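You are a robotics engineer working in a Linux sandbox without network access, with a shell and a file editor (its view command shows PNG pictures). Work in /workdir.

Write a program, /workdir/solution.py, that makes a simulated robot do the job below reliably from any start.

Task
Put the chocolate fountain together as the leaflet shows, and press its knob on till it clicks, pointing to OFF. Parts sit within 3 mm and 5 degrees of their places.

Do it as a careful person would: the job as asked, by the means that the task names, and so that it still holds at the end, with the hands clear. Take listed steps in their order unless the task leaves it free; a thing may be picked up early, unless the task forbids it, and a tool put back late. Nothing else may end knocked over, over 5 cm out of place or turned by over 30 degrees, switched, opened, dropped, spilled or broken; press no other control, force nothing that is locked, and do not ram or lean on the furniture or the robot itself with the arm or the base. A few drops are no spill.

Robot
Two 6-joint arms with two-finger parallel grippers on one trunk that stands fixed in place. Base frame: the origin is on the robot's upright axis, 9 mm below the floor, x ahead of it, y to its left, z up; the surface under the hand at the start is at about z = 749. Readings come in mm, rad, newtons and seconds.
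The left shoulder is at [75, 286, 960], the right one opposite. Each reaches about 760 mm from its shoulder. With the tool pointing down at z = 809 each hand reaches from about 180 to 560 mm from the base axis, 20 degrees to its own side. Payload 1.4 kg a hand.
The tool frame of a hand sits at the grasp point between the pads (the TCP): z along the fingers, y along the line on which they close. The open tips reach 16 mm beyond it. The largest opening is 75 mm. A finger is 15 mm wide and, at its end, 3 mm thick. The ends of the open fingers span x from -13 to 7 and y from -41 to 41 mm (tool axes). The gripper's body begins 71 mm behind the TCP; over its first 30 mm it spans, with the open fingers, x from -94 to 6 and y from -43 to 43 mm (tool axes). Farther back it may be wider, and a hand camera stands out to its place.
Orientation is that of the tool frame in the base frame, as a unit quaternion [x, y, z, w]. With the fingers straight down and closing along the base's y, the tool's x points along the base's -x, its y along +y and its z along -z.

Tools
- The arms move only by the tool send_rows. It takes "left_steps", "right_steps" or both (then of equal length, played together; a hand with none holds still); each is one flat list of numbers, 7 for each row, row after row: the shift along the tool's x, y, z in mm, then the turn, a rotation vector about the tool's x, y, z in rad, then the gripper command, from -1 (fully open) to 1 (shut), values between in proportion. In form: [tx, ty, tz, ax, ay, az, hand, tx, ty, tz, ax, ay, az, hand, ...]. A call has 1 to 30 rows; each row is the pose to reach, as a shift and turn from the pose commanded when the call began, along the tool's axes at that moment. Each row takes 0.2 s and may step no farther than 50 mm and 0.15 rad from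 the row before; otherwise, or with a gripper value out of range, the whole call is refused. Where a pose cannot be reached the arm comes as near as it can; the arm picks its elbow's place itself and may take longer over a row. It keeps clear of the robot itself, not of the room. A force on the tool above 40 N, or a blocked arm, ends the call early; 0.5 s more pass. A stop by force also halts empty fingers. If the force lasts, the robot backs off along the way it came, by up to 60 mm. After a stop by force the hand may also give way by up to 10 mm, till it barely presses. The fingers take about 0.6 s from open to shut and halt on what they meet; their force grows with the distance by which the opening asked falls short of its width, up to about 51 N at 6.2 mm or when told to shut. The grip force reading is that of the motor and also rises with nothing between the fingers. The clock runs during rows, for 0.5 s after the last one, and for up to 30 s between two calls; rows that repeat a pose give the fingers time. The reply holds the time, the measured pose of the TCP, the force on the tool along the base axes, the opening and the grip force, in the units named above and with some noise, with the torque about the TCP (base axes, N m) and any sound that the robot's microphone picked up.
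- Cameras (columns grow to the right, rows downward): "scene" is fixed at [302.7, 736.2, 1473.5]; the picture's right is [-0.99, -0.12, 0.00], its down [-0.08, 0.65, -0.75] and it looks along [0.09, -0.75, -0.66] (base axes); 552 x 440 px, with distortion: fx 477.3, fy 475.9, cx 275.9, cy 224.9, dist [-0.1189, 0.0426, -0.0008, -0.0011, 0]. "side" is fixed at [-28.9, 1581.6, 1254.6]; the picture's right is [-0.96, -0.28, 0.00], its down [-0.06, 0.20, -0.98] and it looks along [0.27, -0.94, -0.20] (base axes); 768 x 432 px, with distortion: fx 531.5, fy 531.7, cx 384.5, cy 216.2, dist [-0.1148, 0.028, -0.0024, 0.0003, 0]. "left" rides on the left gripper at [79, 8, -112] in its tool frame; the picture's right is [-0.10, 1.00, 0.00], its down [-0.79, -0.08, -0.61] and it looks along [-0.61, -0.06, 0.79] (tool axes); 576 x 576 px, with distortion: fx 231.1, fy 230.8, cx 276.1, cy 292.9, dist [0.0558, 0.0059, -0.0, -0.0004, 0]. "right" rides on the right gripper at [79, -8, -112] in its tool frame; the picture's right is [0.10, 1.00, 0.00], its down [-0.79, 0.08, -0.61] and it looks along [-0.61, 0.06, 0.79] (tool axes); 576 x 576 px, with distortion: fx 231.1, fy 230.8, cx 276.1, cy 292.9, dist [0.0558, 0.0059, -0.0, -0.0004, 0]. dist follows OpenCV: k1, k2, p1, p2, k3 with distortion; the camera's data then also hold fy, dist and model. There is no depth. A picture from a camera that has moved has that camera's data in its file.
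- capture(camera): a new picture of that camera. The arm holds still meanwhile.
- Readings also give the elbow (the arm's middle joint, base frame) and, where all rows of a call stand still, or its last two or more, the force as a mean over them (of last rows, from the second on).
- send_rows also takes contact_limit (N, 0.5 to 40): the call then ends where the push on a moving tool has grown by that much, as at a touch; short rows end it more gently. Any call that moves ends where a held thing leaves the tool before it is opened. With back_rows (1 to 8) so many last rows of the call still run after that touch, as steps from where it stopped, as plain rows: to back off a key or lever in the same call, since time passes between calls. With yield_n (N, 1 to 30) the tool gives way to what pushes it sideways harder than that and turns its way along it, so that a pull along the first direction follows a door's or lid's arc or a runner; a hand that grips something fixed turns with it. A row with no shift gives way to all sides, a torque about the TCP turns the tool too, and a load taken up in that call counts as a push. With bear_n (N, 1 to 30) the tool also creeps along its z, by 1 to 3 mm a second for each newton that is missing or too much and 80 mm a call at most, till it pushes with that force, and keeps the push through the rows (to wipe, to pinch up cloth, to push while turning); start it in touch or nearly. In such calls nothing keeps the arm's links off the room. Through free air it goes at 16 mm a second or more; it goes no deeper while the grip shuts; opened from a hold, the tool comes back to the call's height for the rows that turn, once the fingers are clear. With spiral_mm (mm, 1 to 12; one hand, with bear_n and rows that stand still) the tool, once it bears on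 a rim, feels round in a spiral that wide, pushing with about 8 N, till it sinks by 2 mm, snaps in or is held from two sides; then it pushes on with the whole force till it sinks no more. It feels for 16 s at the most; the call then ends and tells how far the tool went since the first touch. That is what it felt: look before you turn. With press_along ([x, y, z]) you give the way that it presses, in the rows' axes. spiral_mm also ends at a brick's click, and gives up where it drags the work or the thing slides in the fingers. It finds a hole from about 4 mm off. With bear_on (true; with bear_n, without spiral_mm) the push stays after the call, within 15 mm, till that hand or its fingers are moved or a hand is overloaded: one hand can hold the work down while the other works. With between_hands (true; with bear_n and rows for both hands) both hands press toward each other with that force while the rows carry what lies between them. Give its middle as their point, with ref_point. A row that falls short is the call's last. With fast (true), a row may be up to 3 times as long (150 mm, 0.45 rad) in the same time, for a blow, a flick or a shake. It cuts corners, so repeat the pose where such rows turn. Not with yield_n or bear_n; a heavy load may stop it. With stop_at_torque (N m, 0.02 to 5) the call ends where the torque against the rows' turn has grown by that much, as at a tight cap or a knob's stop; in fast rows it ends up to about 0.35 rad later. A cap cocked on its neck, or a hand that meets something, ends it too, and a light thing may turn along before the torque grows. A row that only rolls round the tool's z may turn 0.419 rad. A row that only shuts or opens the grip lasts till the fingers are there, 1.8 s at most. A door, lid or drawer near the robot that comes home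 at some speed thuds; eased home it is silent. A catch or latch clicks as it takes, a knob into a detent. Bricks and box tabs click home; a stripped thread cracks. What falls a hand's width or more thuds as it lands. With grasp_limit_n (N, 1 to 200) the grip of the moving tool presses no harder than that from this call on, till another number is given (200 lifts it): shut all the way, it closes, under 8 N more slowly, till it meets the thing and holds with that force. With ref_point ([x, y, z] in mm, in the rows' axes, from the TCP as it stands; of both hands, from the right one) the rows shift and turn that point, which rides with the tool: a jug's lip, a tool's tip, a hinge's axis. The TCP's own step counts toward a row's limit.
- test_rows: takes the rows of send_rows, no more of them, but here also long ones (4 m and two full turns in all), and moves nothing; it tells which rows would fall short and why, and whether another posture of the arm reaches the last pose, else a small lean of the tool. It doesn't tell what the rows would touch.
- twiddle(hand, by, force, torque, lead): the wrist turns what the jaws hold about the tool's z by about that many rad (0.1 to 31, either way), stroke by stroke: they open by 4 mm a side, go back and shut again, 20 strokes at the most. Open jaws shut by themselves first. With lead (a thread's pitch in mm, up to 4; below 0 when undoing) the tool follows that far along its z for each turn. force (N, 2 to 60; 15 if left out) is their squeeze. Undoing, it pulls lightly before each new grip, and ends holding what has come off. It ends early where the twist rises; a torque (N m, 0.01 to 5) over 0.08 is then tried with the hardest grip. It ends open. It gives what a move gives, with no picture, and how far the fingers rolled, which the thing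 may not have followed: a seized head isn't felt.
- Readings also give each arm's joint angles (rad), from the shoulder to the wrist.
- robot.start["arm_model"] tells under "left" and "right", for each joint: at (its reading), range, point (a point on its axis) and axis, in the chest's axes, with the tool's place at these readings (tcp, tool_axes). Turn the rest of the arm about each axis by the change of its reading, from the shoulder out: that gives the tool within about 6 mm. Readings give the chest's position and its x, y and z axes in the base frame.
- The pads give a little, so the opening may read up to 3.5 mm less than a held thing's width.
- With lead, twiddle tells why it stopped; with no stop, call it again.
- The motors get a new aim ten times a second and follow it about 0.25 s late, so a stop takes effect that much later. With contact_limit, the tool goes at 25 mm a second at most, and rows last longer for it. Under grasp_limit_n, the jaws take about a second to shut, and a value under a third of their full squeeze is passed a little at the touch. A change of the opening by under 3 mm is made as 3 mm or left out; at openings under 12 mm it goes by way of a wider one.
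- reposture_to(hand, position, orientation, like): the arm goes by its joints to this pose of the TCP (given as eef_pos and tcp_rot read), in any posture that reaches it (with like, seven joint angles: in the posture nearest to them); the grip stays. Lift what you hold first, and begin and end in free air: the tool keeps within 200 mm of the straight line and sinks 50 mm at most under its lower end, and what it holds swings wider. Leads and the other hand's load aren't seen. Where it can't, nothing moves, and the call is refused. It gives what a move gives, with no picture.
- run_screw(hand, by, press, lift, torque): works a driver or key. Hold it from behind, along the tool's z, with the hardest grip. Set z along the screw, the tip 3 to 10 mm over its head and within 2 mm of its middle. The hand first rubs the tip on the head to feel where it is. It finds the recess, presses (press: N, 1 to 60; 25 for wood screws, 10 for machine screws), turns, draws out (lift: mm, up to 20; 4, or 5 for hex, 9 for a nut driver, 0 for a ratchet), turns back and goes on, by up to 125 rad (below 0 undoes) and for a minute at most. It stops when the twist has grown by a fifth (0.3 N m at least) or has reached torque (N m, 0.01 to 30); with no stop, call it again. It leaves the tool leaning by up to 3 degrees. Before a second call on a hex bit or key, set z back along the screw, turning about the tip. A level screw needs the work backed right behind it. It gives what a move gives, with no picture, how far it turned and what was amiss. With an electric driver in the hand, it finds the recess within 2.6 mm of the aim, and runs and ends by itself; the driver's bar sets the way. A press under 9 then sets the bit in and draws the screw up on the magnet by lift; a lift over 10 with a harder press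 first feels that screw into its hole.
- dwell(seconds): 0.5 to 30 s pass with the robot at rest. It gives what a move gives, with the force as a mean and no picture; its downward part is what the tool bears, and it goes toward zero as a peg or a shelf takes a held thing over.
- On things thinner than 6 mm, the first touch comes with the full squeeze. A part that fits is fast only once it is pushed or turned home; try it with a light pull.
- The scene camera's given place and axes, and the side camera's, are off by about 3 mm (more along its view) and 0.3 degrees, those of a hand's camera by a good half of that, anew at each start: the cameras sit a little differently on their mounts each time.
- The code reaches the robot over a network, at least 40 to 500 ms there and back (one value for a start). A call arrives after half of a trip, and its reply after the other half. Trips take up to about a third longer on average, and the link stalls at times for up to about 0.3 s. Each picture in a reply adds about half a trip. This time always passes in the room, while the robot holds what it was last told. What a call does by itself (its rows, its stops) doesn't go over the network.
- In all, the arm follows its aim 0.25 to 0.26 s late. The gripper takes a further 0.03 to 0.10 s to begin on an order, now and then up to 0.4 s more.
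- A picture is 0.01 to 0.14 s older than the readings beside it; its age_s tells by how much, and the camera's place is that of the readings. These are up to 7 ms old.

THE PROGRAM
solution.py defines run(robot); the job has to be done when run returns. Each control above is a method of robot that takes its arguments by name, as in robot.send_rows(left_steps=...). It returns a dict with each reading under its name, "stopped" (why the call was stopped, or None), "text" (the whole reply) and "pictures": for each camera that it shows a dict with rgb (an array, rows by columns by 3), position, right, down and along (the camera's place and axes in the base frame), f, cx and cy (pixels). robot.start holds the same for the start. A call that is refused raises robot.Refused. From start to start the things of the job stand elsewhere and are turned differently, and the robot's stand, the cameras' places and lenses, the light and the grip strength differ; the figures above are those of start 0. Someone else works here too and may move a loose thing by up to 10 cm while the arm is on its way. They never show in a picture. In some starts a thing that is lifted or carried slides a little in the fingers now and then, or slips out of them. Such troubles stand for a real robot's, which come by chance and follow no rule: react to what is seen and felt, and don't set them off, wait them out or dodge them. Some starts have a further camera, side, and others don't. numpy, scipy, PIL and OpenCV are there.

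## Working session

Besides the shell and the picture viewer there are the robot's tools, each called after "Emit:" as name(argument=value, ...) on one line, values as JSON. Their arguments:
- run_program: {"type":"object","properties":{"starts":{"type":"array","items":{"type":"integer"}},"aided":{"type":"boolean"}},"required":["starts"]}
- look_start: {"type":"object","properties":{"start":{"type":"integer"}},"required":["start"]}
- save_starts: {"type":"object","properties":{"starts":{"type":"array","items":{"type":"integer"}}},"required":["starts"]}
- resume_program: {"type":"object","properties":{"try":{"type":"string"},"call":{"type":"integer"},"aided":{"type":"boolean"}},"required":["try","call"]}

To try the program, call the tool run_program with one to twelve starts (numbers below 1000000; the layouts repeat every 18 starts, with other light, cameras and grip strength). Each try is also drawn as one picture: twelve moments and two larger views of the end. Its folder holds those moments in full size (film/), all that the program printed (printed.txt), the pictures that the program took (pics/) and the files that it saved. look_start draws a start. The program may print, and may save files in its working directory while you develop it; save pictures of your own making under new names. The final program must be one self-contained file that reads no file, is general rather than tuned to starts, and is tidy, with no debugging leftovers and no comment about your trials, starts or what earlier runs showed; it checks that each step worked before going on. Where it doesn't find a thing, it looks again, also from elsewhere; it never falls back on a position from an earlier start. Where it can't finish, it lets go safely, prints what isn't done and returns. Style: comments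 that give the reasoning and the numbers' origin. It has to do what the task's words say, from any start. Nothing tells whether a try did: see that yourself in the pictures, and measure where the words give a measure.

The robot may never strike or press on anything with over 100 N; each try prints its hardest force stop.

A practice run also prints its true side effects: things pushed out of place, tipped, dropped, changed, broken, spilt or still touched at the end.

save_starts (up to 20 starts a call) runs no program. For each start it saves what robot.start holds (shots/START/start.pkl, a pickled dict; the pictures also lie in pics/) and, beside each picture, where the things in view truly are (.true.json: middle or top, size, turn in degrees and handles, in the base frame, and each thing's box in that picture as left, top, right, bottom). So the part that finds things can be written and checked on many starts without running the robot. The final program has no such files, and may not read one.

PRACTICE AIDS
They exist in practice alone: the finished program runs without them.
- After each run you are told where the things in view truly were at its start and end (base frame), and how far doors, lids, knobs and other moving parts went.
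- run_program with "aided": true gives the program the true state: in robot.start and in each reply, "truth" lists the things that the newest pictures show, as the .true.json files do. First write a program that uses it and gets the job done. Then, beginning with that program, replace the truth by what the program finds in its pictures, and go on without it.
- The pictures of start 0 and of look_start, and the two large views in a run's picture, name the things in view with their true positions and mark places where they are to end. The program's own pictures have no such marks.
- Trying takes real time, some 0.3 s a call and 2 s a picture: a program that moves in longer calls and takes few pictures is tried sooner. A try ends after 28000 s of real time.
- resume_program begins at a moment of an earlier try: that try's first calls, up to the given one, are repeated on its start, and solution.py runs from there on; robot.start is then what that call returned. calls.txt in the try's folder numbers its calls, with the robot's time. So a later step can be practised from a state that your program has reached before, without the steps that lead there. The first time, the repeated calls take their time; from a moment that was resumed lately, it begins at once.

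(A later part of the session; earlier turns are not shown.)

```bash
cd /workdir && cat src/d_world.py src/e_vision.py
```

```text
# ---------------------------------------------------------------- what is believed to be where

class World:
    """A Kalman filter over a tree of frames: table, parts, cameras and the two arms.

    The hands are up to 6 degrees from where they are read, so every picture also calibrates the
    arm that took it: its mount, each joint's offset, its sag under weight, and its play, which is
    drawn afresh whenever the joint moves. A frame has six unknowns: a shift and a turn away from
    its anchor, both along its parent's axes.
    """

    PLAY = np.array([0.002, 0.001, 0.001, 0.002, 0.0025, 0.0025])  # rad left over once the rest is fitted

    def __init__(self, arms, pictures):
        self.arms = arms
        self.x, self.P = np.zeros(0), np.zeros((0, 0))
        self.slot, self.parent, self.anchor = {}, {}, {}
        self.travelled = {side: np.zeros(6) for side in SIDES}
        self.unseen = 205.0  # the height of the tallest part that has yet to be found
        self.covered = np.zeros((0, 2))
        self.put("table", None, pose(740 * UP), [0, 0, 10, 0, 0, 0])
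        for side in SIDES:
            self.put(side + " root", None, pose(ROOT[side]), [10, 8, 8, 0.012, 0.02, 0.005])
            self.reset(side + " offsets", [0.02, 0.02, 0.03, 0.06, 0.06, 0.04])
            self.reset(side + " sag", [0, 0.0007, 0.001, 0.004, 0.004, 0.004])
            self.x[self.slot[side + " sag"]] = [0, 0.001, 0.0005, 0.008, 0.008, 0.008]  # rad for each N m
            self.reset(side + " play", self.PLAY)
            mount = inverse(forward(side, arms[side].q)) @ camera_pose(pictures[side])
            self.put(side + " camera", side, mount, [1.2] * 3 + [0.003] * 3)
        for name in set(pictures) - set(SIDES):
            self.put(name + " camera", None, camera_pose(pictures[name]), [3] * 3 + [0.005] * 3)
        self.first_doubt = self.P.copy()

    def relax(self, share):
        """Gives the calibration a share of its first doubt back, so that a bad match does not stick."""
        n = len(self.first_doubt)
        self.P[:n, :n] += share ** 2 * self.first_doubt

    def reset(self, name, doubt):
        if name not in self.slot:
            self.slot[name] = slice(len(self.x), len(self.x) + 6)
            self.x, self.P = np.pad(self.x, (0, 6)), np.pad(self.P, (0, 6))
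        s = self.slot[name]
        self.x[s] = self.P[s] = self.P[:, s] = 0
        self.loosen(name, doubt)

    def loosen(self, name, doubt):
        self.P[self.slot[name], self.slot[name]] += np.diag(np.square(doubt))

    def put(self, name, parent, at, doubt):
        self.parent[name], self.anchor[name] = parent, at
        self.reset(name, doubt)

    def forget(self, name):
        for child in [c for c, parent in self.parent.items() if parent == name]:
            self.forget(child)
        self.parent.pop(name, None)

    def renew_play(self, arms):
        for side in SIDES:
            s = self.slot[side + " play"]
            kept = np.exp(-np.abs(arms[side].travelled - self.travelled[side]) / 0.01)
            self.travelled[side] = arms[side].travelled
            self.x[s] *= kept
            self.P[s] *= kept[:, None]
            self.P[:, s] *= kept
            self.loosen(side + " play", self.PLAY * np.sqrt(1 - kept ** 2))

    def local(self, name):
        x, at = self.x[self.slot[name]], self.anchor[name]
        return pose(at[:3, 3] + x[:3], rotation(x[3:]) @ at[:3, :3])

    def frame(self, name, arms=None):
        """A frame's pose, and its motion (shift at the origin, turn) for each unknown: 6 x n."""
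        if name is None:
            return np.eye(4), np.zeros((6, len(self.x)))
        if name in SIDES:
            arm = (arms or self.arms)[name]
            A = self.frame(name + " root")[1]
            points, axes, T = self.links(name, arm.q, arm.load)
            motion = np.vstack([np.cross(points, axes).T, axes.T])
            A[:, self.slot[name + " offsets"]] = A[:, self.slot[name + " play"]] = motion
            A[:, self.slot[name + " sag"]] = motion * joint_loads(name, arm.q, arm.load)
            return T, A
        above, A = self.frame(self.parent[name], arms)
        T, R = above @ self.local(name), above[:3, :3]
        A[:, self.slot[name]] = np.block([[R, np.cross(T[:3, 3], R.T).T], [0 * R, R]])
        return T, A

    def where(self, name):
        return self.frame(name)[0]

    def mount(self, side):
        return self.local(side + " camera")

    def parts(self):
        return [name for name in SHAPES if name in self.parent]

    def held_by(self, parent):
        return [name for name in self.parts() if self.parent[name] == parent]

    def poses(self):
        return {name: self.where(name) for name in self.parts()}

    def patch(self, more=np.zeros((0, 2))):
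        """The sides of the patch of table on which parts have been seen."""
        for name in self.held_by("table"):
            self.covered = np.vstack([self.covered, apply(self.where(name), SHAPES[name].skin)[:, :2]])
            self.covered = self.covered[ConvexHull(self.covered).vertices]
        return ConvexHull(np.vstack([self.covered, more])).equations

    def fence(self):
        """The same with the robot's own plate taken in."""
        return self.patch(list(itertools.product(*np.transpose(TRUNK[0])[:2])))

    def joint_error(self, side, q, load=None):
        offsets, sag, play = (self.x[self.slot[side + kind]] for kind in (" offsets", " sag", " play"))
        return offsets + play + sag * joint_loads(side, q, load or self.arms[side].load)

    def links(self, side, q, load=None):
        """Like chain, but where the arm truly is when its joints read q."""
        points, axes, T = chain(side, q + self.joint_error(side, q, load))
        G = self.local(side + " root") @ pose(-ROOT[side])
        return apply(G, points), axes @ G[:3, :3].T, G @ T

    def joints(self, side, T):
        """What the joints have to read for the tool to be truly at T."""
        true = backward(side, pose(ROOT[side]) @ inverse(self.local(side + " root")) @ T)
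        q = true - self.joint_error(side, true - self.x[self.slot[side + " offsets"]])
        return true - self.joint_error(side, q)


def camera_pose(picture):
    axes = np.array([picture["right"], picture["down"], picture["along"]], float).T
    return pose(picture["position"], Rotation.from_matrix(axes).as_matrix())
# ---------------------------------------------------------------- matching outlines to pictures
# The parts are mirror steel and take on the colours of the room, so only their edges are used.

def edge_field(image, blur):
    """Per pixel, strength (0 to 1) times the cosine and sine of twice the gradient's direction."""
    gx, gy = cv2.Sobel(image, -1, 1, 0, scale=0.125), cv2.Sobel(image, -1, 0, 1, scale=0.125)
    xx, yy, xy = (cv2.transform(a * b, np.ones((1, 3))) for a, b in ((gx, gx), (gy, gy), (gx, gy)))
    total = xx + yy + 0.025 ** 2  # wood grain and camera noise stay under this gradient
    return cv2.GaussianBlur(np.dstack([(xx - yy) / total, 2 * xy / total]), (0, 0), blur)


def sample(image, uv, how=cv2.INTER_LINEAR):
    uv = np.clip(uv, -9, 9999).astype(np.float32)
    return cv2.remap(image, uv[..., 0], uv[..., 1], how)


def doubled(normals):
    return np.stack([normals[..., 0] ** 2 - normals[..., 1] ** 2, 2 * normals[..., 0] * normals[..., 1]], -1)


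class View:
    """One picture, with the arms as they stood when it was taken."""

    def __init__(self, world, camera, picture):
        self.world, self.camera = world, camera
        self.arms = {side: copy.copy(arm) for side, arm in world.arms.items()}
        self.focal = np.array([picture["f"], picture.get("fy", picture["f"])])
        self.centre = np.array([picture["cx"], picture["cy"]])
        self.dist = picture.get("dist", [0] * 5)
        rgb = np.asarray(picture["rgb"], np.float32)[:365 if camera in SIDES else None]  # then comes the hand's body
        self.image = cv2.GaussianBlur(np.sqrt(rgb / 255), (0, 0), 0.6)
        self.fields = {}

    def eye(self):
        return self.world.frame(self.camera + " camera", self.arms)[0]

    def field(self, blur):
        if blur not in self.fields:
            self.fields[blur] = edge_field(self.image, blur)
        return self.fields[blur]

    def project(self, X, eye):
        Y = (X - eye[:3, 3].astype(X.dtype)) @ eye[:3, :3].astype(X.dtype)
        depth = np.maximum(Y[..., 2], 0.3 * np.hypot(Y[..., 0], Y[..., 1]) + 1e-6)
        x, y = Y[..., 0] / depth, Y[..., 1] / depth
        k1, k2, p1, p2, k3 = self.dist
        r = np.minimum(x * x + y * y, 3.2 if self.camera in SIDES else 1)  # the lens model ends at the corners
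        g = 1 + r * (k1 + r * (k2 + r * k3))
        return np.stack([x * g + 2 * p1 * x * y + p2 * (r + 2 * x * x),
                         y * g + p1 * (r + 2 * y * y) + 2 * p2 * x * y], -1) * self.focal + self.centre

    def within(self, uv):
        return ((uv > 4) & (uv < np.array(self.image.shape[1::-1]) - 5)).all(-1)

    def robot_solids(self):
        """What of the robot can get in the way: convex pieces (as planes) and balls."""
        solids, balls = [box_planes(*np.array(box)) for box in TRUNK], []
        for side, arm in self.arms.items():
            points, axes, T = self.world.links(side, arm.q[None])
            solids += [planes @ inverse(T[0]) for planes in hand_planes(arm.gap)]
            if side != self.camera:
                centres, radii = link_balls(points, axes)
                balls += [np.c_[centres[0], radii], np.c_[apply(T[0], WRIST_BALLS[:, :3]), WRIST_BALLS[:, 3] + 4]]
        return solids, np.vstack(balls)

    def covers(self):
        return (*self.robot_solids(), {name: self.world.frame(name, self.arms)[0] for name in self.world.parts()})

    def outline(self, name, T, eye, covers):
        """The edge points of a part at T that show: in its own frame, in the picture, and their normals there."""
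        shape, at = SHAPES[name], eye[:3, 3]
        X, along, trust = shape.edges(apply(inverse(T), at), self.focal[0])
        W = apply(T, X)
        uv = self.project(W, eye)
        ok = np.nonzero(self.within(uv))[0]
        solids, balls, parts = covers
        for planes in solids:
            ok = ok[~behind_planes(W[ok], at, planes)]
        ok = ok[(ray_distance(W[ok], at, balls[:, :3]) > balls[:, 3]).all(1)]
        for other, U in parts.items():
            body = SHAPES[other]
            if other != name and (ray_distance(W[ok], at, U[None, :3, 3]) < np.hypot(body.span, body.height)).any():
                ok = ok[~body.hides(apply(inverse(U), W[ok]), apply(inverse(U), at))]
        tangent = unit(self.project(apply(T, X[ok] + 0.1 * along[ok]), eye) - uv[ok])
        return X[ok], uv[ok], tangent[:, ::-1] * [-1, 1], trust[ok]

    def agreement(self, uv, normals, blur=0.6):
        """For each of k sets of points (k, n, 2): how well the picture's edges run through them, up to 1."""
        return (sample(self.field(blur), uv) * doubled(normals).astype(np.float32)).sum(2).mean(1)

    def nearest_edges(self, uv, normals, reach):
        """The edge nearest to each point along its normal, and how clear it is (0 to 1)."""
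        t = np.arange(-reach - 1, reach + 1.01, 0.25)
        line, along = uv[:, None] + t[:, None] * normals[:, None], (normals[:, ::-1] * [1, -1])[:, None]
        colours = sum(sample(self.image, line + k * along, cv2.INTER_CUBIC) for k in (-1, 0, 1)) / 3
        step, t = np.linalg.norm(colours[:, 4:] - colours[:, :-4], axis=2), t[3:-3]
        before, here, after = step[:, :-2], step[:, 1:-1], step[:, 2:]
        merit = ((here > before) & (here >= after)) * np.minimum(here, 0.08) * np.exp(-1.4 * (t / reach) ** 2)
        best = np.arange(len(uv)), merit.argmax(1)
        a, b, c = before[best], here[best], after[best]
        found = uv + (t[best[1]] + 0.25 * np.clip(0.5 * (a - c) / (a - 2 * b + c - 1e-9), -1, 1))[:, None] * normals
        parallel = (unit(sample(self.field(0.6), found[None])[0]) * doubled(normals)).sum(1) > 0.6
        return found, np.clip((b - 0.015) / 0.04, 0, 1) * parallel * (merit[best] > 0)

    def relative(self, name):
        """How a part moves against the camera for each unknown."""
        return self.world.frame(name, self.arms)[1] - self.world.frame(self.camera + " camera", self.arms)[1]

    def search(self, names, P):
        """Where these parts may be several pixels from their believed places, shifts the belief to the
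        best match among thousands of guesses, drawn ever closer round the best ones.
        P is the doubt to draw from; what is left of it once they are pinned down is given back."""
        world, eye, covers = self.world, self.eye(), self.covers()
        outlines = {name: self.outline(name, covers[2][name], eye, covers) for name in names}
        if sum(len(o[0]) for o in outlines.values()) < 12:
            return P
        rng = np.random.default_rng(0)
        W = np.vstack([apply(covers[2][name], o[0]) for name, o in outlines.items()])
        some = rng.permutation(len(W))[:220]
        W, normals = W[some], np.vstack([o[2] for o in outlines.values()])[some]
        B, pivot = self.relative(max(names, key=lambda name: len(outlines[name][0]))), W.mean(0)
        B[:3] += np.cross(B[3:].T, pivot).T
        spread = np.linalg.cholesky(B @ P @ B.T + 1e-12 * np.eye(6))

        def pixels(guesses):
            moves = guesses @ spread.T
            return self.project(apply(pose(pivot + moves[:, :3], rotation(moves[:, 3:])), W - pivot).astype(np.float32), eye)

        doubt = np.sqrt(((pixels(np.eye(6)) - pixels(np.zeros((1, 6)))) ** 2).sum((0, 2)).mean())
        if doubt < 1.5:
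            return P
        count = int(np.clip(100 * doubt, 300, 1200))
        guesses = np.vstack([np.zeros(6), rng.normal(size=(3 * count, 6))])
        for stage, blur in enumerate([b for b in (5, 4, 3, 3, 2, 2, 1.3) if b < doubt / 1.5] + [1.3, 0.6]):
            merit = self.agreement(pixels(guesses), normals, blur) * np.exp(-0.006 * (guesses ** 2).sum(1))
            best = guesses[np.argsort(-merit)[:25]]
            guesses = np.vstack([best, best[rng.integers(0, 25, count)] + 0.6 * (
                best[rng.integers(0, 25, count)] - best[rng.integers(0, 25, count)]) * rng.random((count, 1))
                + rng.normal(size=(count, 6)) * 0.35 * 0.7 ** stage * rng.random((count, 1))])
        gain = np.linalg.solve(spread, B @ P).T
        world.x = world.x + gain @ best[0]
        return P - 0.999 * gain @ gain.T

    def absorb(self, groups=(), weight=1.0):
        """Corrects the belief by this picture. Gives, for each part in sight, the share of its edge
        points that were found and their number. groups: lists of parts to search for first."""
        world = self.world
        world.renew_play(self.arms)
        believed, names, P = world.x.copy(), world.parts(), world.P
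        for group in groups:
            P = self.search(group, P)
        for reach in (3.5, 2.2, 1.5, 1.5):
            eye, covers, matches, seen = self.eye(), self.covers(), {}, {}
            for name in names:
                X, uv, normals, trust = self.outline(name, covers[2][name], eye, covers)
                if len(X) >= 8:
                    found, clear = self.nearest_edges(uv, normals, reach)
                    share = np.average(clear * (np.linalg.norm(found - uv, axis=1) < 0.8 * reach), weights=trust)
                    seen[name] = share, len(X)
                    if share > 0.25:  # clutter gives up to about 0.3, a true match 0.5 and more
                        matches[name] = X, found, normals, clear * trust ** 2 * min(4 * share - 1, 1)
            names = list(seen)
            for _ in range(3):
                H, g = self.evidence(matches, reach / 2.5)
                blend = np.eye(len(g)) + weight * world.P @ H
                world.x = world.x + np.linalg.solve(blend, weight * world.P @ g + believed - world.x)
        P = np.linalg.solve(blend, world.P)
        world.P = (P + P.T) / 2
        return seen

    def evidence(self, matches, scatter):
        """The normal equations that the matched edge points give for the unknowns."""
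        world = self.world
        eye, C = world.frame(self.camera + " camera", self.arms)
        H, g = np.zeros_like(world.P), np.zeros_like(world.x)
        for name, (X, found, normals, clear) in matches.items():
            T, A = world.frame(name, self.arms)
            W = apply(T, X)
            uv = self.project(W + 0.01 * np.eye(4, 3)[:, None], eye)
            miss = ((found - uv[3]) * normals).sum(1)
            slope = ((uv[:3] - uv[3]) * normals).sum(2).T / 0.01
            J = np.c_[slope, np.cross(W, slope)]
            # An edge is good to 0.4 pixels, but neighbours err together: a part counts as 20 points at most.
            w = clear / (1 + (miss / scatter) ** 2) ** 2 / 0.4 ** 2 * min(1, 20 / (clear.sum() + 1))
            H += (A - C).T @ (J.T * w @ J) @ (A - C)
            g += (A - C).T @ (J.T @ (w * miss))
        return H, g


# ---------------------------------------------------------------- finding parts on the table

class TableMap:
    """Several pictures laid onto level planes over a patch of the table, where rings are circles."""

    CELL = 1.5

    def __init__(self, world, views, low, high):
        self.world, self.views = world, [(view, view.eye(), view.covers()) for view in views]
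        x, y = np.meshgrid(*(np.arange(a, b, self.CELL) for a, b in zip(low, high)))
        self.places = np.dstack([x, y, 0 * x + world.where("table")[2, 3]]).astype(np.float32)
        self.fields = {}

    def blend(self, height, measure):
        """The mean over the pictures of measure(picture laid on the plane); near ones count more."""
        X = self.places + np.float32([0, 0, height])
        total, weights = 0, 0.02
        for view, eye, (solids, balls, _) in self.views:
            few, at = X[3::6, 3::6].reshape(-1, 3), eye[:3, 3]
            shown = view.within(view.project(few, eye)) & (ray_distance(few, at, balls[:, :3]) > balls[:, 3]).all(1)
            shown &= ~np.any([behind_planes(few, at, planes) for planes in solids], 0)
            weight = shown * np.minimum(view.focal[0] / np.linalg.norm(few - at, axis=1), 1) ** 2
            weight = cv2.resize(weight.reshape(X[3::6, 3::6].shape[:2]).astype(np.float32), X.shape[1::-1])[..., None]
            total, weights = total + weight * measure(sample(view.image, view.project(X, eye))), weights + weight
        return total / weights

    def ring(self, radius, height):
        if height not in self.fields:
            self.fields[height] = self.blend(height, lambda flat: edge_field(flat, 0.8))
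        n = int(radius / self.CELL) + 3
        out = np.dstack(np.meshgrid(np.arange(-n, n + 1), np.arange(-n, n + 1)))
        band = np.exp(-(np.linalg.norm(out, axis=2) - radius / self.CELL) ** 2)
        kernel = doubled(unit(out)) * (band / band.sum())[..., None]
        return sum(cv2.filter2D(self.fields[height][..., i], -1, kernel[..., i]) for i in (0, 1))

    def redness(self):
        red = self.blend(14, lambda flat: (flat[..., :1] - flat[..., 1:2]) / (flat[..., :1] + flat[..., 1:2] + 0.1))[..., 0]
        return cv2.GaussianBlur(red, (0, 0), 5) - cv2.GaussianBlur(red, (0, 0), 18)

    def candidates(self, name, count):
        shape = SHAPES[name]
        if name == "knob":
            votes = self.redness()
        else:  # the rings that nothing overhangs
            votes = sum(np.sqrt(r) * self.ring(r, z) for r, z, sharp in shape.outline if sharp and shape.hides(
                r * HEADINGS[:, :3, 0] + z * UP, np.array([2e3, 0, 1e4])).mean() < 0.3)
        peaks = np.argwhere(votes == cv2.dilate(votes, np.ones((9, 9))))
        return [self.places[i, j].astype(float) for i, j in peaks[np.argsort(-votes[tuple(peaks.T)])[:count]]]

    def match(self, name, T, reach=3.0):
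        """How well the whole outline fits near pose T (about 0.5 for a true one), and where best."""
        steps = np.linspace(-reach, reach, 7)
        shifts = np.array(list(itertools.product(steps, steps, [0])))
        total, weights = np.zeros(len(shifts)), 3.0
        for view, eye, covers in self.views:
            X, _, normals, _ = view.outline(name, T, eye, covers)
            if len(X):
                weight = len(X) * min(view.focal[0] / np.linalg.norm(T[:3, 3] - eye[:3, 3]), 1)
                total += weight * view.agreement(view.project(apply(T, X) + shifts[:, None], eye), normals)
                weights += weight
        return total.max() / weights, shifted(T, shifts[total.argmax()])

    def contrast(self, T, bright, dark):
        """How much lighter (in green) the points bright are than the points dark, on a part at T."""
        total, weights = 0.0, 1e-9
        for view, eye, (solids, _, _) in self.views:
            W = apply(T, bright + dark)
            uv = view.project(W, eye)
            if view.within(uv).all() and not any(behind_planes(W, eye[:3, 3], planes).any() for planes in solids):
                green = sample(view.image, uv[None])[0, :, 1]
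                weight = (view.focal[0] / np.linalg.norm(W[0] - eye[:3, 3])) ** 2
                total += weight * (green[:len(bright)].mean() - green[len(bright):].mean())
                weights += weight
        return total / weights

    def match_turned(self, name, place):
        """The same for the base, whose panel is black, and the knob, whose mark is white."""
        if name == "base":
            spots = [(x, y, 0) for x in (105, 140) for y in (-55, 55)], [(x, y, 30) for x in (100, 148) for y in (-24, 24)]
        else:
            spots = [(x, 0, 24) for x in (5, 8, 11)], [(-x, 0, 24) for x in (5, 8, 11)]

        def tried(T, reach):
            score, T = self.match(name, T, reach)
            return score + 0.5 * self.contrast(T, *spots), T

        size = SHAPES[name].span
        best = [tried(pose(place) @ spin, 3 + size / 30) for spin in HEADINGS[::1 if size > 50 else 2]]
        for kept, step, reach in ((3, 0.05, 3), (1, 0.017, 1.5)):
            best = [tried(T @ pose(R=turn(2, k * step)), reach)
                    for _, T in sorted(best, key=first)[-kept:] for k in range(-2, 3)]
        return max(best, key=first)

    def find(self, names):
        """(score, name, pose) for each part, best first; no two are put in the same place."""
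        found = []
        for name in names:
            turned = name in ("base", "knob")
            for place in self.candidates(name, 3 if turned else 8):
                score, T = self.match_turned(name, place) if turned else self.match(name, pose(place))
                found.append((score, name, T))
        taken = {name: T for name, T in self.world.poses().items() if self.world.parent[name] == "table"}
        for score, name, T in sorted(found, key=first, reverse=True):
            if name not in taken and all(np.linalg.norm(T[:2, 3] - U[:2, 3]) > 0.8 * (SHAPES[name].radius + SHAPES[other].radius)
                                         for other, U in taken.items()):
                taken[name] = T
                yield score, name, T
```

```bash
cd /workdir && cat src/f_plan.py
```

```text
# ---------------------------------------------------------------- keeping clear

class Room:
    """How near one arm, with what it holds, comes to everything else."""

    PACE = np.array([450.0, 450.0, 350.0, 220.0, 170.0, 120.0])  # about the mm that the hand goes per rad

    def __init__(self, world, side, gap=None, without=(), moved=None, other=()):
        """moved: poses that replace the believed ones; other: postures that the other arm has yet to take."""
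        self.world, self.side = world, side
        self.balls = hand_balls(world.arms[side].gap if gap is None else gap)
        held = [name for name in world.held_by(side) if name not in without and name not in (moved or {})]
        for name in held:
            skin = apply(world.local(name), SHAPES[name].skin)
            self.balls = np.vstack([self.balls, np.c_[skin, np.zeros(len(skin))]])
        poses = {**world.poses(), **(moved or {})}
        self.things = [(SHAPES[name], T) for name, T in poses.items() if name not in [*without, *held]]
        points, axes, T = world.links(OTHER[side], np.array([world.arms[OTHER[side]].q, *other]))
        centres, radii = link_balls(points, axes)
        rough = np.array([(-10, 0, -15, 55), (-45, 0, -70, 75), (-44, 0, -150, 50), (60, 0, -122, 50)], float)
        self.other = (np.concatenate([centres, apply(T, rough[:, :3])], 1).reshape(-1, 3),
                      np.tile(np.r_[radii, rough[:, 3]], len(T)))
        self.fence, self.table = world.fence(), world.where("table")[2, 3]

    def clearance(self, q):
        """Millimetres of free room (60 at most) for each of the postures q (k, 6)."""
        if len(q) > 400:
            return np.concatenate([self.clearance(q[i:i + 400]) for i in range(0, len(q), 400)])
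        points, axes, T = self.world.links(self.side, q)
        centres, radii = link_balls(points, axes)
        X = np.concatenate([apply(T, self.balls[:, :3]), centres], 1).reshape(-1, 3)
        radii = np.r_[self.balls[:, 3], radii]
        above = X[:, 2] - self.table
        d = np.min([above - self.world.unseen] + [box_distance(X, *np.array(box)) for box in TRUNK], 0)
        # The leaflet (265 mm high, leaning back) and other people's things begin 35 mm outside the parts.
        inside = -(X[:, :2] @ self.fence[:, :2].T + self.fence[:, 2]).max(1)
        d = np.minimum(d, np.maximum(inside + 35 + 0.35 * above, above - 275))
        for shape, at in self.things:
            near = np.nonzero(np.abs(X - apply(at, UP * shape.height / 2)).max(1)
                              < np.hypot(shape.span, shape.height / 2) + 90)[0]
            local = apply(inverse(at), X[near])
            beyond = box_distance(local, np.array([-shape.span] * 2 + [0]), np.array([shape.span] * 2 + [shape.height]))
            d[near] = np.minimum(d[near], np.maximum(shape.distance(local), beyond))
        centres, others = self.other
        apart = (X * X).sum(1)[:, None] - 2 * X @ centres.T + (centres * centres).sum(1)
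        d = np.minimum(d, (np.sqrt(np.maximum(apart, 0)) - others).min(1))
        return np.minimum((d.reshape(len(q), -1) - radii).min(1), 60)

    def in_sight(self, eye, point, ignore):
        X = point + np.linspace(0.05, 1, 30)[:, None] * (eye - point)
        centres, radii = self.other
        hiding = [shape.distance(apply(inverse(at), X)) for shape, at in self.things
                  if not any(shape is SHAPES[name] for name in ignore)]
        hiding += [box_distance(X, *np.array(box)) for box in TRUNK]
        return np.min(hiding) > 8 and (np.linalg.norm(X[10:, None] - centres, axis=2) > radii).all()

    def line(self, a, b, step):
        n = int(np.linalg.norm((b - a) * self.PACE) / step) + 1
        return a + np.linspace(0, 1, n + 1)[1:, None] * (b - a)

    def route(self, start, goal):
        """A short way through joint space with 30 mm to spare, or less near its ends where it must."""
        ends = np.array([start, goal])
        spare = self.clearance(ends)

        def free(q):
            away = np.linalg.norm((q[:, None] - ends) * self.PACE, axis=2)
            return self.clearance(q) >= np.minimum(30, (np.minimum(spare, 0.8 * spare) - 2 + 0.1 * away).min(1))

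        nodes, tested = ends, {}
        rng = np.random.default_rng(0)
        for spread in (0, 60, 120, 200, 300):
            if spread:
                raised = np.array([backward(self.side, shifted(forward(self.side, q), rise * UP))
                                   for q in ends for rise in (30, 60, 100, 160, 240)])
                share = np.clip(rng.uniform(-0.3, 1.3, (120, 1)), 0, 1)
                scattered = start + share * (goal - start) + (rng.normal(size=(120, 6)) * 0.7
                                                              - [0, 0.7, 0.2, 0, 0, 0]) * spread / self.PACE
                fresh = np.vstack([raised, scattered]) if spread == 60 else scattered
                fresh = np.clip(fresh, Q_LOW + 0.06, Q_HIGH - 0.06)
                fresh = fresh[unfolded(self.side, fresh)]
                nodes = np.vstack([nodes, fresh[free(fresh)][:45]])
            cost = np.linalg.norm((nodes[:, None] - nodes) * self.PACE, axis=2) + 30
            for _ in range(250):
                for (i, j), ok in tested.items():
                    cost[i, j] = cost[j, i] = cost[i, j] * ok
                before = dijkstra(cost, indices=0, return_predecessors=True)[1]
                if before[1] < 0:
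                    break
                way = [1]
                while way[0]:
                    way.insert(0, before[way[0]])
                for edge in zip(way, way[1:]):
                    if edge not in tested:
                        q = self.line(*nodes[list(edge)], 14)
                        tested[edge] = free(q).all() and unfolded(self.side, q).all()
                    if not tested[edge]:
                        break
                else:
                    return nodes[way]
        raise Trouble(f"there is no free way for the {self.side} arm")


def unfolded(side, q):
    """True where the hand and its camera stay well off the arm's own pedestal and upper arm."""
    points, _, T = chain(side, q)
    X = apply(T, np.array([(0, 0, 0), (90, 0, -122), (-44, 0, -100)], float))
    shoulder, along = points[:, 1:2], unit(points[:, 2:3] - points[:, 1:2])
    off_arm = X - shoulder - along * np.clip(((X - shoulder) * along).sum(2, keepdims=True), 0, UPPER_ARM)
    off_pedestal = np.maximum(X - ROOT[side], [-np.inf, -np.inf, 0])
    return np.minimum(np.linalg.norm(off_arm, axis=2), np.linalg.norm(off_pedestal, axis=2) - 15).min(1) > 75


# ---------------------------------------------------------------- choosing a grasp

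BACK_OFF = pose((0, 0, -55))


class Grasp:
    """The tool's pose in a part's frame, with the width held and the opening to come with."""

    def __init__(self, pitch, on_part, on_pad, width, gap, cost=0.0, yaw=0.0):
        R = pointing(np.radians(yaw), pitch)
        self.hold = pose(on_part - R @ on_pad, R)
        self.pitch, self.yaw, self.width, self.gap, self.cost = pitch, yaw, width, gap, cost


def by_the_tips(pitch, floor, *rest):
    """A grasp that keeps the fingertips, which span x from -3 to 8, above a height on the part."""
    x = 2.5 + 5 * np.clip(pitch / 40, -1, 1)
    dip = max((corner - x) * np.sin(np.radians(pitch)) for corner in (-3, 8))
    return Grasp(pitch, (floor + dip) * UP, (x, 0, 16), *rest)


def grasps(name):
    h = SHAPES[name].height
    pitches = range(30, 86, 5)
    if name == "basin":  # by the rim, with the finger inside just short of the sloping floor
        return [Grasp(p, (0, s * 91.2, 31), (0, 0, 6), 3.5, 30, abs(p - 35) / 30) for p in range(0, 56, 5) for s in (-1, 1)]
    if name == "auger":
        return [Grasp(p, UP * z, (0, 0, -3), 23, 60, abs(p - 60) / 40 + abs(z - 110) / 100) for p in pitches for z in (110, 140, 165)]
    if name == "knob":  # best by the faces of its fin; its disc can be taken from any side
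        return ([by_the_tips(p, 10, 12, 42, abs(p) / 80, yaw) for p in range(-45, 61, 5) for yaw in (0, 180)]
                + [by_the_tips(p, 10, 30, 42, 0.5, yaw) for p in range(-50, 66, 5) for yaw in (90, 270)]
                + [by_the_tips(p, 0.5, 32, 42, 1.2, yaw) for p in (-42, -35, -25, -10, 10, 30, 45, 58) for yaw in range(0, 360, 3)])
    if "tier" in name:  # by the collar, which is only 13 mm high: the tips stay 3 mm over the cone
        lowest = [7.5 * np.sin(a) + 10 * np.cos(a) for a in np.radians(range(30, 65, 2))]
        return [Grasp(p, UP * (h - 10 + low), (0, 0, 6), 46, 75, abs(p - 50) / 40) for p, low in zip(range(30, 65, 2), lowest)]
    if name == "crown":
        return [Grasp(p, UP * 29, (0, 0, 2), 56, 75, abs(p - 45) / 40) for p in range(0, 86, 5)]
    return [Grasp(p, UP * (h - 12), (0, 0, 3), 34, 70, abs(p - 50) / 40) for p in range(0, 86, 5)]


def rate(world, name, T, rise):
    """What it costs to take a part at T, or to leave it there, with room to lift it by rise: for each
    arm and grasp the cost, and the spin about the part's axis that gives it."""
    options, spins = grasps(name), HEADINGS[:1] if name == "knob" else HEADINGS
    tools = (T @ spins @ np.array([grasp.hold for grasp in options])[:, None]).reshape(-1, 4, 4)
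    costs = []
    for side in SIDES:
        room = Room(world, side, options[0].gap - 8 * (name == "knob"), without=[name])
        room.balls[:, 3] -= np.interp(room.balls[:, 2], [-30, 15], [0, 22])  # the tips are meant to come close
        postures = [world.joints(side, tools @ BACK_OFF)] + [world.joints(side, shifted(tools, h * UP)) for h in (rise, rise / 2, 0)]
        room_left = np.min([np.where(unfolded(side, q), joint_room(q), -1) for q in postures], 0)
        spare = np.where(room_left > 0.04, 60.0, -99)
        for q in postures[::-1]:
            ok = spare > -4
            if ok.any():
                spare[ok] = np.minimum(spare[ok], room.clearance(q[ok]))
        # The hand's model is a little too fat, so it may overlap things by a hair, at a high price.
        cost = (np.interp(spare, [-4, 3, 8, 15, 25], [60, 12, 4, 1.2, 0], left=np.inf)
                + 0.25 / np.clip(room_left, 0.01, 0.35) + 0.5 * (postures[-1][:, 4:] ** 2).sum(1))
        costs.append(cost.reshape(len(options), -1) + [[grasp.cost / 2] for grasp in options])
    return np.min(costs, 2), spins[np.argmin(costs, 2)]


def best_move(name, source, target):
    """From the rates at both ends: (cost, arm, grasp, spin at the source, spin at the target)."""
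    total = source[0] + target[0]
    i = np.unravel_index(total.argmin(), total.shape)
    return total[i], SIDES[i[0]], grasps(name)[i[1]], source[1][i], target[1][i]


def free_spots(world, name):
    """Places on the table with room round them for a part, the roomiest first and some way apart."""
    table = world.where("table")[2, 3]
    X = np.array([(x, y, table) for x in range(240, 620, 15) for y in range(-600, 600, 15)])
    room = np.minimum(-(X[:, :2] @ world.patch().T[:2] + world.patch()[:, 2]).max(1) + 25, 130)
    for other, T in world.poses().items():
        if other != name:
            room = np.minimum(room, np.linalg.norm(X[:, None, :2] - apply(T, SHAPES[other].skin)[:, :2], axis=2).min(1))
    while room.max() > SHAPES[name].radius + 15:
        best = X[room.argmax()]
        room[np.linalg.norm(X - best, axis=1) < 70] = 0
        yield pose(best)


def plan_carry(world, name, seat, rise):
    """The next move for a part, and the spot on the table that it ends on, or None for its seat.

    Where no grasp serves well at both ends, the part is first set down where it can be taken anew.
    """
    source, target = rate(world, name, world.where(name), 55), rate(world, name, seat, rise)
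    move, spot = best_move(name, source, target), None
    least = move[0]
    for place, spin in itertools.product(free_spots(world, name), HEADINGS[::8] if name == "knob" else HEADINGS[:1]):
        if least <= source[0].min() + target[0].min() + 12:
            break
        between = rate(world, name, place @ spin, 55)
        there = best_move(name, source, between)
        cost = there[0] + best_move(name, between, target)[0] + 5
        if cost < least:
            least, move, spot = cost, there, place @ spin
    if np.isinf(least):
        raise Trouble(f"no grasp takes the {name} to its place")
    return move[1:], spot


# ---------------------------------------------------------------- choosing where to look from

def plan_view(world, side, point, distance=200.0, slope=25.0, across=None, ignore=(), other=()):
    """Joints from which a hand's camera sees point, as near as may be from that distance, looking
    down by slope degrees, and square to the heading across."""
    pitch, yaw, away, dip = (a.ravel() for a in np.meshgrid(
        np.radians(np.arange(-10, 91, 10)), np.radians(np.arange(-150, 151, 12.5)),
        distance * np.array([0.85, 1, 1.25, 1.6, 2]), np.radians([16, 28])))
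    R = turn(2, yaw) @ turn(1, np.pi - pitch)
    mount = world.mount(side)
    # The fingers cover the picture's middle and what lies beyond it, so the point is put short of that.
    sight = (R @ mount[:3, :3] @ np.stack([0 * dip, -np.sin(dip), np.cos(dip)], 1)[..., None])[..., 0]
    eyes = point - away[:, None] * sight
    q = world.joints(side, pose(eyes - R @ mount[:3, 3], R))
    cost = (3 * np.log(away / distance) ** 2 + ((np.degrees(np.arcsin(-sight[:, 2])) - slope) / 25) ** 2
            + 0.15 * (q[:, 4:] ** 2).sum(1) + np.linalg.norm((q - world.arms[side].q) * Room.PACE, axis=1) / 1500)
    if across is not None:
        cost += 2 * (unit(sight[:, :2]) @ level(across)[:2]) ** 2
    order = [i for i in np.argsort(cost)[unfolded(side, q)[np.argsort(cost)]] if joint_room(q[i]) > 0.12]
    room = Room(world, side, other=other)
    for batch in np.array_split(order[:1500], 25):
        for i in batch[room.clearance(q[batch]) > 30] if len(batch) else ():
            if room.in_sight(eyes[i], point, ignore):
                return q[i]
    raise Trouble(f"the {side} hand has no free view")
```

```bash
cd /workdir && cat src/g_job.py src/h_carry.py
```

```text
# ---------------------------------------------------------------- moving and looking

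LARGE = ["base", "basin", "large tier", "medium tier", "small tier"]
SMALL = ["long tube", "medium tube", "short tube", "crown", "peg", "knob"]
PARK = np.array([0, -0.7, 1.4, 1.1, 0, 0])  # folded back, high over its own shoulder


class Job:
    def __init__(self, robot):
        self.robot = robot
        self.arms = {side: Arm(robot, side) for side in SIDES}
        self.world = World(self.arms, robot.start["pictures"])

    # ------------------------------------------------------------ moving

    def travel(self, side, q):
        room = Room(self.world, side)
        way = room.route(self.arms[side].q, q)
        self.arms[side].follow(np.vstack([room.line(a, b, 35) for a, b in zip(way, way[1:])]))

    def park(self, side):
        if np.abs(self.arms[side].q - PARK).max() > 0.1:
            self.travel(side, PARK)

    def straight(self, side, T, step):
        """Joints along the straight way from where the tool is to T."""
        now = self.world.where(side)
        shift, twist = T[:3, 3] - now[:3, 3], rotvec(T[:3, :3] @ now[:3, :3].T)
        t = np.linspace(0, 1, int(max(np.linalg.norm(shift), 100 * np.linalg.norm(twist)) / step) + 2)[1:, None]
        return self.world.joints(side, pose(now[:3, 3] + t * shift, rotation(t * twist) @ now[:3, :3]))

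    def slide(self, side, T):
        self.arms[side].follow(self.straight(side, T, 8))

    def ease(self, side, T, point=np.zeros(3), swings=9, free=True):
        """Shakes the tool along to T. Gives how far a point of the tool's frame has ended from its goal."""
        arm, path, joints = self.arms[side], self.straight(side, T, 3.5), np.ones(6)
        if abs(path[-1, 0] - arm.q[0]) < 0.008:
            # The first joint comes to rest least exactly, so it stays and the wrist makes up for it.
            J = jacobian(side, path[-1], apply(forward(side, path[-1]), point)) * np.c_[[1, 1, 1, 150, 150, 30]]
            path = path + (path[:, :1] - arm.q[0]) * np.r_[-1, np.linalg.lstsq(J[:, 1:], J[:, 0], rcond=None)[0]]
            joints[0] = arm.trim[0] = 0
        arm.shake(path, joints, swings, free)
        return apply(self.world.where(side), point) - apply(T, point)

    # ------------------------------------------------------------ looking

    def look(self, camera, weight=1.0):
        world = self.world
        view = View(world, camera, self.robot.capture(camera=camera)["pictures"][camera])
        still = [name for name in world.parts() if world.parent[name] not in SIDES]
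        view.seen = view.absorb([still] + [[name] for name in world.parts()], weight)
        return view

    def look_down(self, point, sides=None, distance=380):
        for side in sides or SIDES[::1 if point[1] > 0 else -1]:
            try:
                self.travel(side, plan_view(self.world, side, point, distance, 60, ignore=SHAPES))
                return [self.look(side, 0.2)]
            except Trouble:
                continue
        return []

    def stand(self, name, T, doubt):
        """Enters a part that stands on the table at T."""
        world = self.world
        world.put(name, "table", inverse(world.where("table")) @ T, [doubt, doubt, 0.2, 0.002, 0.002, 0.05])
        if name == "base":
            world.put("shaft", name, SHAFT_ON_BASE, [0.7, 0.3, 0.5, 0, 0, 0])
        if name == "peg":
            world.put("auger", name, pose(10 * UP), [0.3, 0.3, 0.3, 0.006, 0.006, 0])

    def discover(self, views, names, centre, reach, doubt=3.0, least=0.4):
        table = TableMap(self.world, views, centre[:2] - reach, centre[:2] + reach)
        for score, name, T in list(table.find(names)):
            if score > least:
                self.stand(name, T, doubt)

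    def survey(self):
        world = self.world
        view = View(world, "scene", self.robot.start["pictures"]["scene"])
        self.discover([view], ["basin", "base"], np.array([410, 25]), np.array([390, 575]), 15, 0.45)
        if not world.parts():
            raise Trouble("neither the base nor the basin is in sight")
        view.absorb()
        middle = np.mean([world.where(name)[:3, 3] for name in world.held_by("table")], 0)
        views = []
        for side in SIDES:
            self.park(OTHER[side])
            views += self.look_down(middle, [side])
        centre = world.where(world.parts()[0])[:3, 3]
        for dy in (-340, -150, 50, 250):
            for dx in (-150, 130):
                point = centre + (dx, dy, 0)
                self.park("right" if point[1] > 0 else "left")
                views += self.look_down(point)
        for share, least in ((0.3, 0.35), (0.15, 0.4), (0.05, 0.4)):
            for name in world.parts():
                world.forget(name)
            for names in (LARGE, SMALL):
                self.discover(views, names, centre, np.array([380, 560]), least=least)
                world.relax(share)
                for view in sorted(views, key=lambda view: -sum(a * n for a, n in view.seen.values())):
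                    view.seen = view.absorb([world.parts()] + [[name] for name in names if name in world.parent], 0.5)
        missing = [name for name in LARGE + SMALL if name not in world.parts()]
        if missing:
            raise Trouble("not found: " + ", ".join(missing))
        world.unseen = 0.0

    def find_again(self, name):
        """Looks for a part that is not where it was, from more and more sides."""
        world = self.world
        name = "peg" if name == "auger" else name
        was, views = world.where(name)[:3, 3], []
        world.forget(name)
        for offset in ((0, 0, 0), (0, 90, 0), (0, -90, 0), (90, 0, 0), (-90, 0, 0)):
            world.unseen = 205.0 if name == "peg" else SHAPES[name].height
            views += self.look_down(was + offset, distance=320)
            if len(views) > 1:
                self.discover(views, [name], was, 230, least=0.45)
                if name in world.parts():
                    world.unseen = 0.0
                    for view in views:
                        view.absorb([[name]], 0.5)
                    return
        raise Trouble(f"the {name} is nowhere to be seen")
# ---------------------------------------------------------------- taking and fitting a part

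# The leaflet's order. For each part: what carries it, its foot's height on that, how far it slides on.
STEPS = {
    "basin": ("base", 75, 22),
    "auger": ("base", 97, 32),
    "long tube": ("base", 79, 18),
    "large tier": ("long tube", 50, 30),
    "medium tube": ("long tube", 86, 14),
    "medium tier": ("medium tube", 30, 30),
    "short tube": ("medium tube", 62, 14),
    "small tier": ("short tube", 18, 30),
    "crown": ("short tube", 46, 14),
    "knob": ("shaft", 2, 8),
}


def seat(world, name):
    carrier, height, _ = STEPS[name]
    return world.where(carrier) @ pose(height * UP, turn(2, np.pi))  # OFF lies toward the base's middle


def headroom(world, name):
    """How far over its seat a part has to be to clear what it goes onto."""
    tallest = "shaft" if name == "knob" else "auger" if world.parent["auger"] == "base" else "base"
    return world.where(tallest)[2, 3] + SHAPES[tallest].height - seat(world, name)[2, 3]


class Missing(Trouble):
    """A part is not where it was believed to be."""


class Carry:
    """One part's way in one hand."""

    def __init__(self, job, name, side, grasp):
        self.job, self.world, self.arm = job, job.world, job.arms[side]
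        self.name, self.side, self.grasp = name, side, grasp
        self.cameras = [side]

    def take(self, spin):
        job, world, arm, name, side = self.job, self.world, self.arm, self.name, self.side

        def goal():
            return world.where(name) @ spin @ self.grasp.hold

        def confirm():
            if job.look(side).seen.get(name, (0, 0))[0] < 0.3:
                raise Missing(f"the {name} is not where it was")

        arm.set_gap(self.grasp.gap)
        job.travel(side, world.joints(side, goal() @ BACK_OFF))
        world.loosen(name, [1, 1, 0, 0, 0, 0.03])
        confirm()
        job.slide(side, goal() @ pose((0, 0, -18)))
        confirm()
        for _ in range(4):
            if np.linalg.norm(job.ease(side, goal())) < (1.0 if name == "knob" else 1.8):
                break
        arm.set_gap(0)
        if abs(arm.gap - self.grasp.width) > 4:
            raise Missing(f"the fingers shut to {arm.gap} mm on the {name}")
        # The pads centre the part between them; along them it stays where it stood.
        held = inverse(self.grasp.hold)
        stood = inverse(world.where(side)) @ world.where(name) @ spin
        held[[0, 2], 3] = stood[[0, 2], 3]
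        world.put(name, side, held, [1.5, 1, 1.5, 0.03, 0.03, 0.03])
        arm.load = SHAPES[name].kg, apply(held, UP * SHAPES[name].height / 2)
        start = world.where(side)
        if name == "auger":  # straight up, or its light peg would come along
            job.ease(side, shifted(start, 35 * UP), swings=2, free=False)
        job.slide(side, shifted(start, 55 * UP))
        self.check()

    def check(self):
        """Finds anew how the part sits in the fingers."""
        if self.arm.gap < max(self.grasp.width - 8, 1.5):
            raise Missing(f"the {self.name} has slipped out of the fingers")
        self.world.loosen(self.name, [1, 0.2, 1, 0.003, 0.015, 0.003])
        for camera in self.cameras:
            self.job.look(camera)

    def tool_for(self, T):
        return T @ inverse(self.world.local(self.name))

    def ease(self, T, **how):
        return self.job.ease(self.side, self.tool_for(T), self.world.local(self.name)[:3, 3], **how)

    def watch(self, point, passes):
        """Brings the other hand to where it sees point from the side: one camera cannot tell depth."""
        world, other = self.world, OTHER[self.side]
        sweep = [world.joints(self.side, self.tool_for(T)) for T in passes]
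        through = ["knob", "shaft"] if self.name == "knob" else SHAPES
        try:
            self.job.travel(other, plan_view(world, other, point, 180, 20, heading(world.where(self.side)[:3, 2]), through, sweep))
            self.cameras = [self.side, other]
        except Trouble:
            pass

    def fit(self, spin):
        job, world, name = self.job, self.world, self.name
        top, gate = headroom(world, name) + 8, STEPS[name][2] + 5
        threaded = name != "knob" and world.parent["auger"] == "base"

        def place(height):
            T = shifted(seat(world, name), height * UP)
            if threaded:  # the auger leans a little on its pin: meet its tip, then draw it upright
                tip = apply(world.where("auger"), UP * SHAPES["auger"].height)
                T[:2, 3] += (tip - T[:3, 3])[:2] * np.interp(height, [max(top - 70, gate), max(top - 40, gate + 1)], [0, 1])
            return T @ spin

        def height_now():
            return (world.where(name) - seat(world, name))[2, 3]

        def line_up(height, within):
            self.check()
            for _ in range(4):
                if np.linalg.norm((world.where(name) - place(height))[:3, 3] * [1, 1, 0.3]) < within:
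                    break
                self.ease(place(height), free=height >= top - 3 or not threaded and height >= gate)

        if name == "knob":  # from right above it would hide its shaft
            job.travel(self.side, world.joints(self.side, self.tool_for(place(6)) @ BACK_OFF))
            self.watch(place(12)[:3, 3], [place(0)])
            self.check()
            self.ease(place(top))
        else:
            job.travel(self.side, world.joints(self.side, self.tool_for(place(top + 10))))
            self.ease(place(top))
            self.watch(place(top + 10)[:3, 3], [place(0), place(top / 2)])
        line_up(top, 1.5)
        marks = list(np.linspace(top, gate, int((top - gate) / 28) + 2)[1:]) + [max(gate - 14, 0), 0]
        misses = 0
        while marks:
            if self.ease(place(marks[0]), swings=5, free=False)[2] < 4.5:
                if marks.pop(0) == gate:
                    if top - gate > 70:
                        self.watch(place(gate)[:3, 3], [place(0), place(top / 2), place(top)])
                    line_up(gate, 0.7 if name in ("auger", "knob") else 1.0)
            else:
                misses += 1
                if misses > 6:
                    raise Trouble(f"the {name} does not go on")
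                self.ease(place(height_now() + 5), free=False)
                line_up(height_now(), 0.7)
        self.arm.load = Arm.EMPTY
        if name == "knob":
            self.press()
        else:
            self.ease(place(-2), swings=4, free=False)
        self.check()
        if height_now() > 2.5:
            raise Trouble(f"the {name} is not down on its seat")
        self.let_go()
        world.put(name, STEPS[name][0], pose(STEPS[name][1] * UP, turn(2, np.pi)), [0.4, 0.4, 0.5, 0.01, 0.01, 0.03])
        self.back_off()

    def press(self):
        """Pushes straight down, harder and harder, till a click is heard."""
        arm = self.arm
        q, clicks = arm.q.copy(), arm.clicks
        J = jacobian(self.side, q, apply(forward(self.side, q), self.world.local(self.name)[:3, 3]))
        per_newton = -J[2] / 1000 / Arm.STIFFNESS
        try:
            for newtons in range(3, 34, 3):
                arm.push = newtons * per_newton
                arm.shake([q], swings=2, free=False)
                print('press', newtons, arm.force, J @ (arm.q - q) * [1, 1, 1, 57, 57, 57], 1000 * (arm.q - q), arm.gap)
                if arm.clicks > clicks:
                    return
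        finally:
            arm.push = np.zeros(6)
            arm.send(np.linspace(arm.aim, arm.resting(q), 8))
        raise Trouble("the knob did not click")

    def set_down(self, T):
        self.job.travel(self.side, self.world.joints(self.side, self.tool_for(shifted(T, 30 * UP))))
        self.check()
        self.ease(shifted(T, 4 * UP))
        self.arm.load = Arm.EMPTY
        self.ease(shifted(T, -1.5 * UP), swings=4, free=False)
        at = self.world.where(self.name)
        self.let_go()
        self.job.stand(self.name, pose([*at[:2, 3], T[2, 3]], T[:3, :3]), 2)
        self.back_off()

    def let_go(self):
        self.arm.send([self.arm.resting(self.arm.q)])
        self.arm.set_gap(self.grasp.gap)

    def back_off(self):
        self.job.slide(self.side, self.world.where(self.side) @ BACK_OFF)
        for camera in self.cameras:
            self.job.look(camera)


# ---------------------------------------------------------------- the job

def assemble(job, name):
    world = job.world
    for _ in range(5):
        for side in SIDES:
            job.park(side)
        (side, grasp, take, put), spot = plan_carry(world, name, seat(world, name), headroom(world, name) + 10)
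        carry = Carry(job, name, side, grasp)
        try:
            carry.take(take)
            if spot is not None:
                carry.set_down(spot @ put)
                continue
            carry.fit(put)
            job.park(OTHER[side])
            return
        except Missing:
            carry.arm.load = Arm.EMPTY
            carry.let_go()
            if world.parent[name] == side:
                job.stand(name, pose([*world.where(name)[:2, 3], world.where("table")[2, 3]]), 1)
            job.slide(side, world.where(side) @ BACK_OFF)
            job.find_again(name)
    raise Trouble(f"the {name} could not be fitted")


def run(robot):
    job = Job(robot)
    job.survey()
    for name in STEPS:
        assemble(job, name)
```

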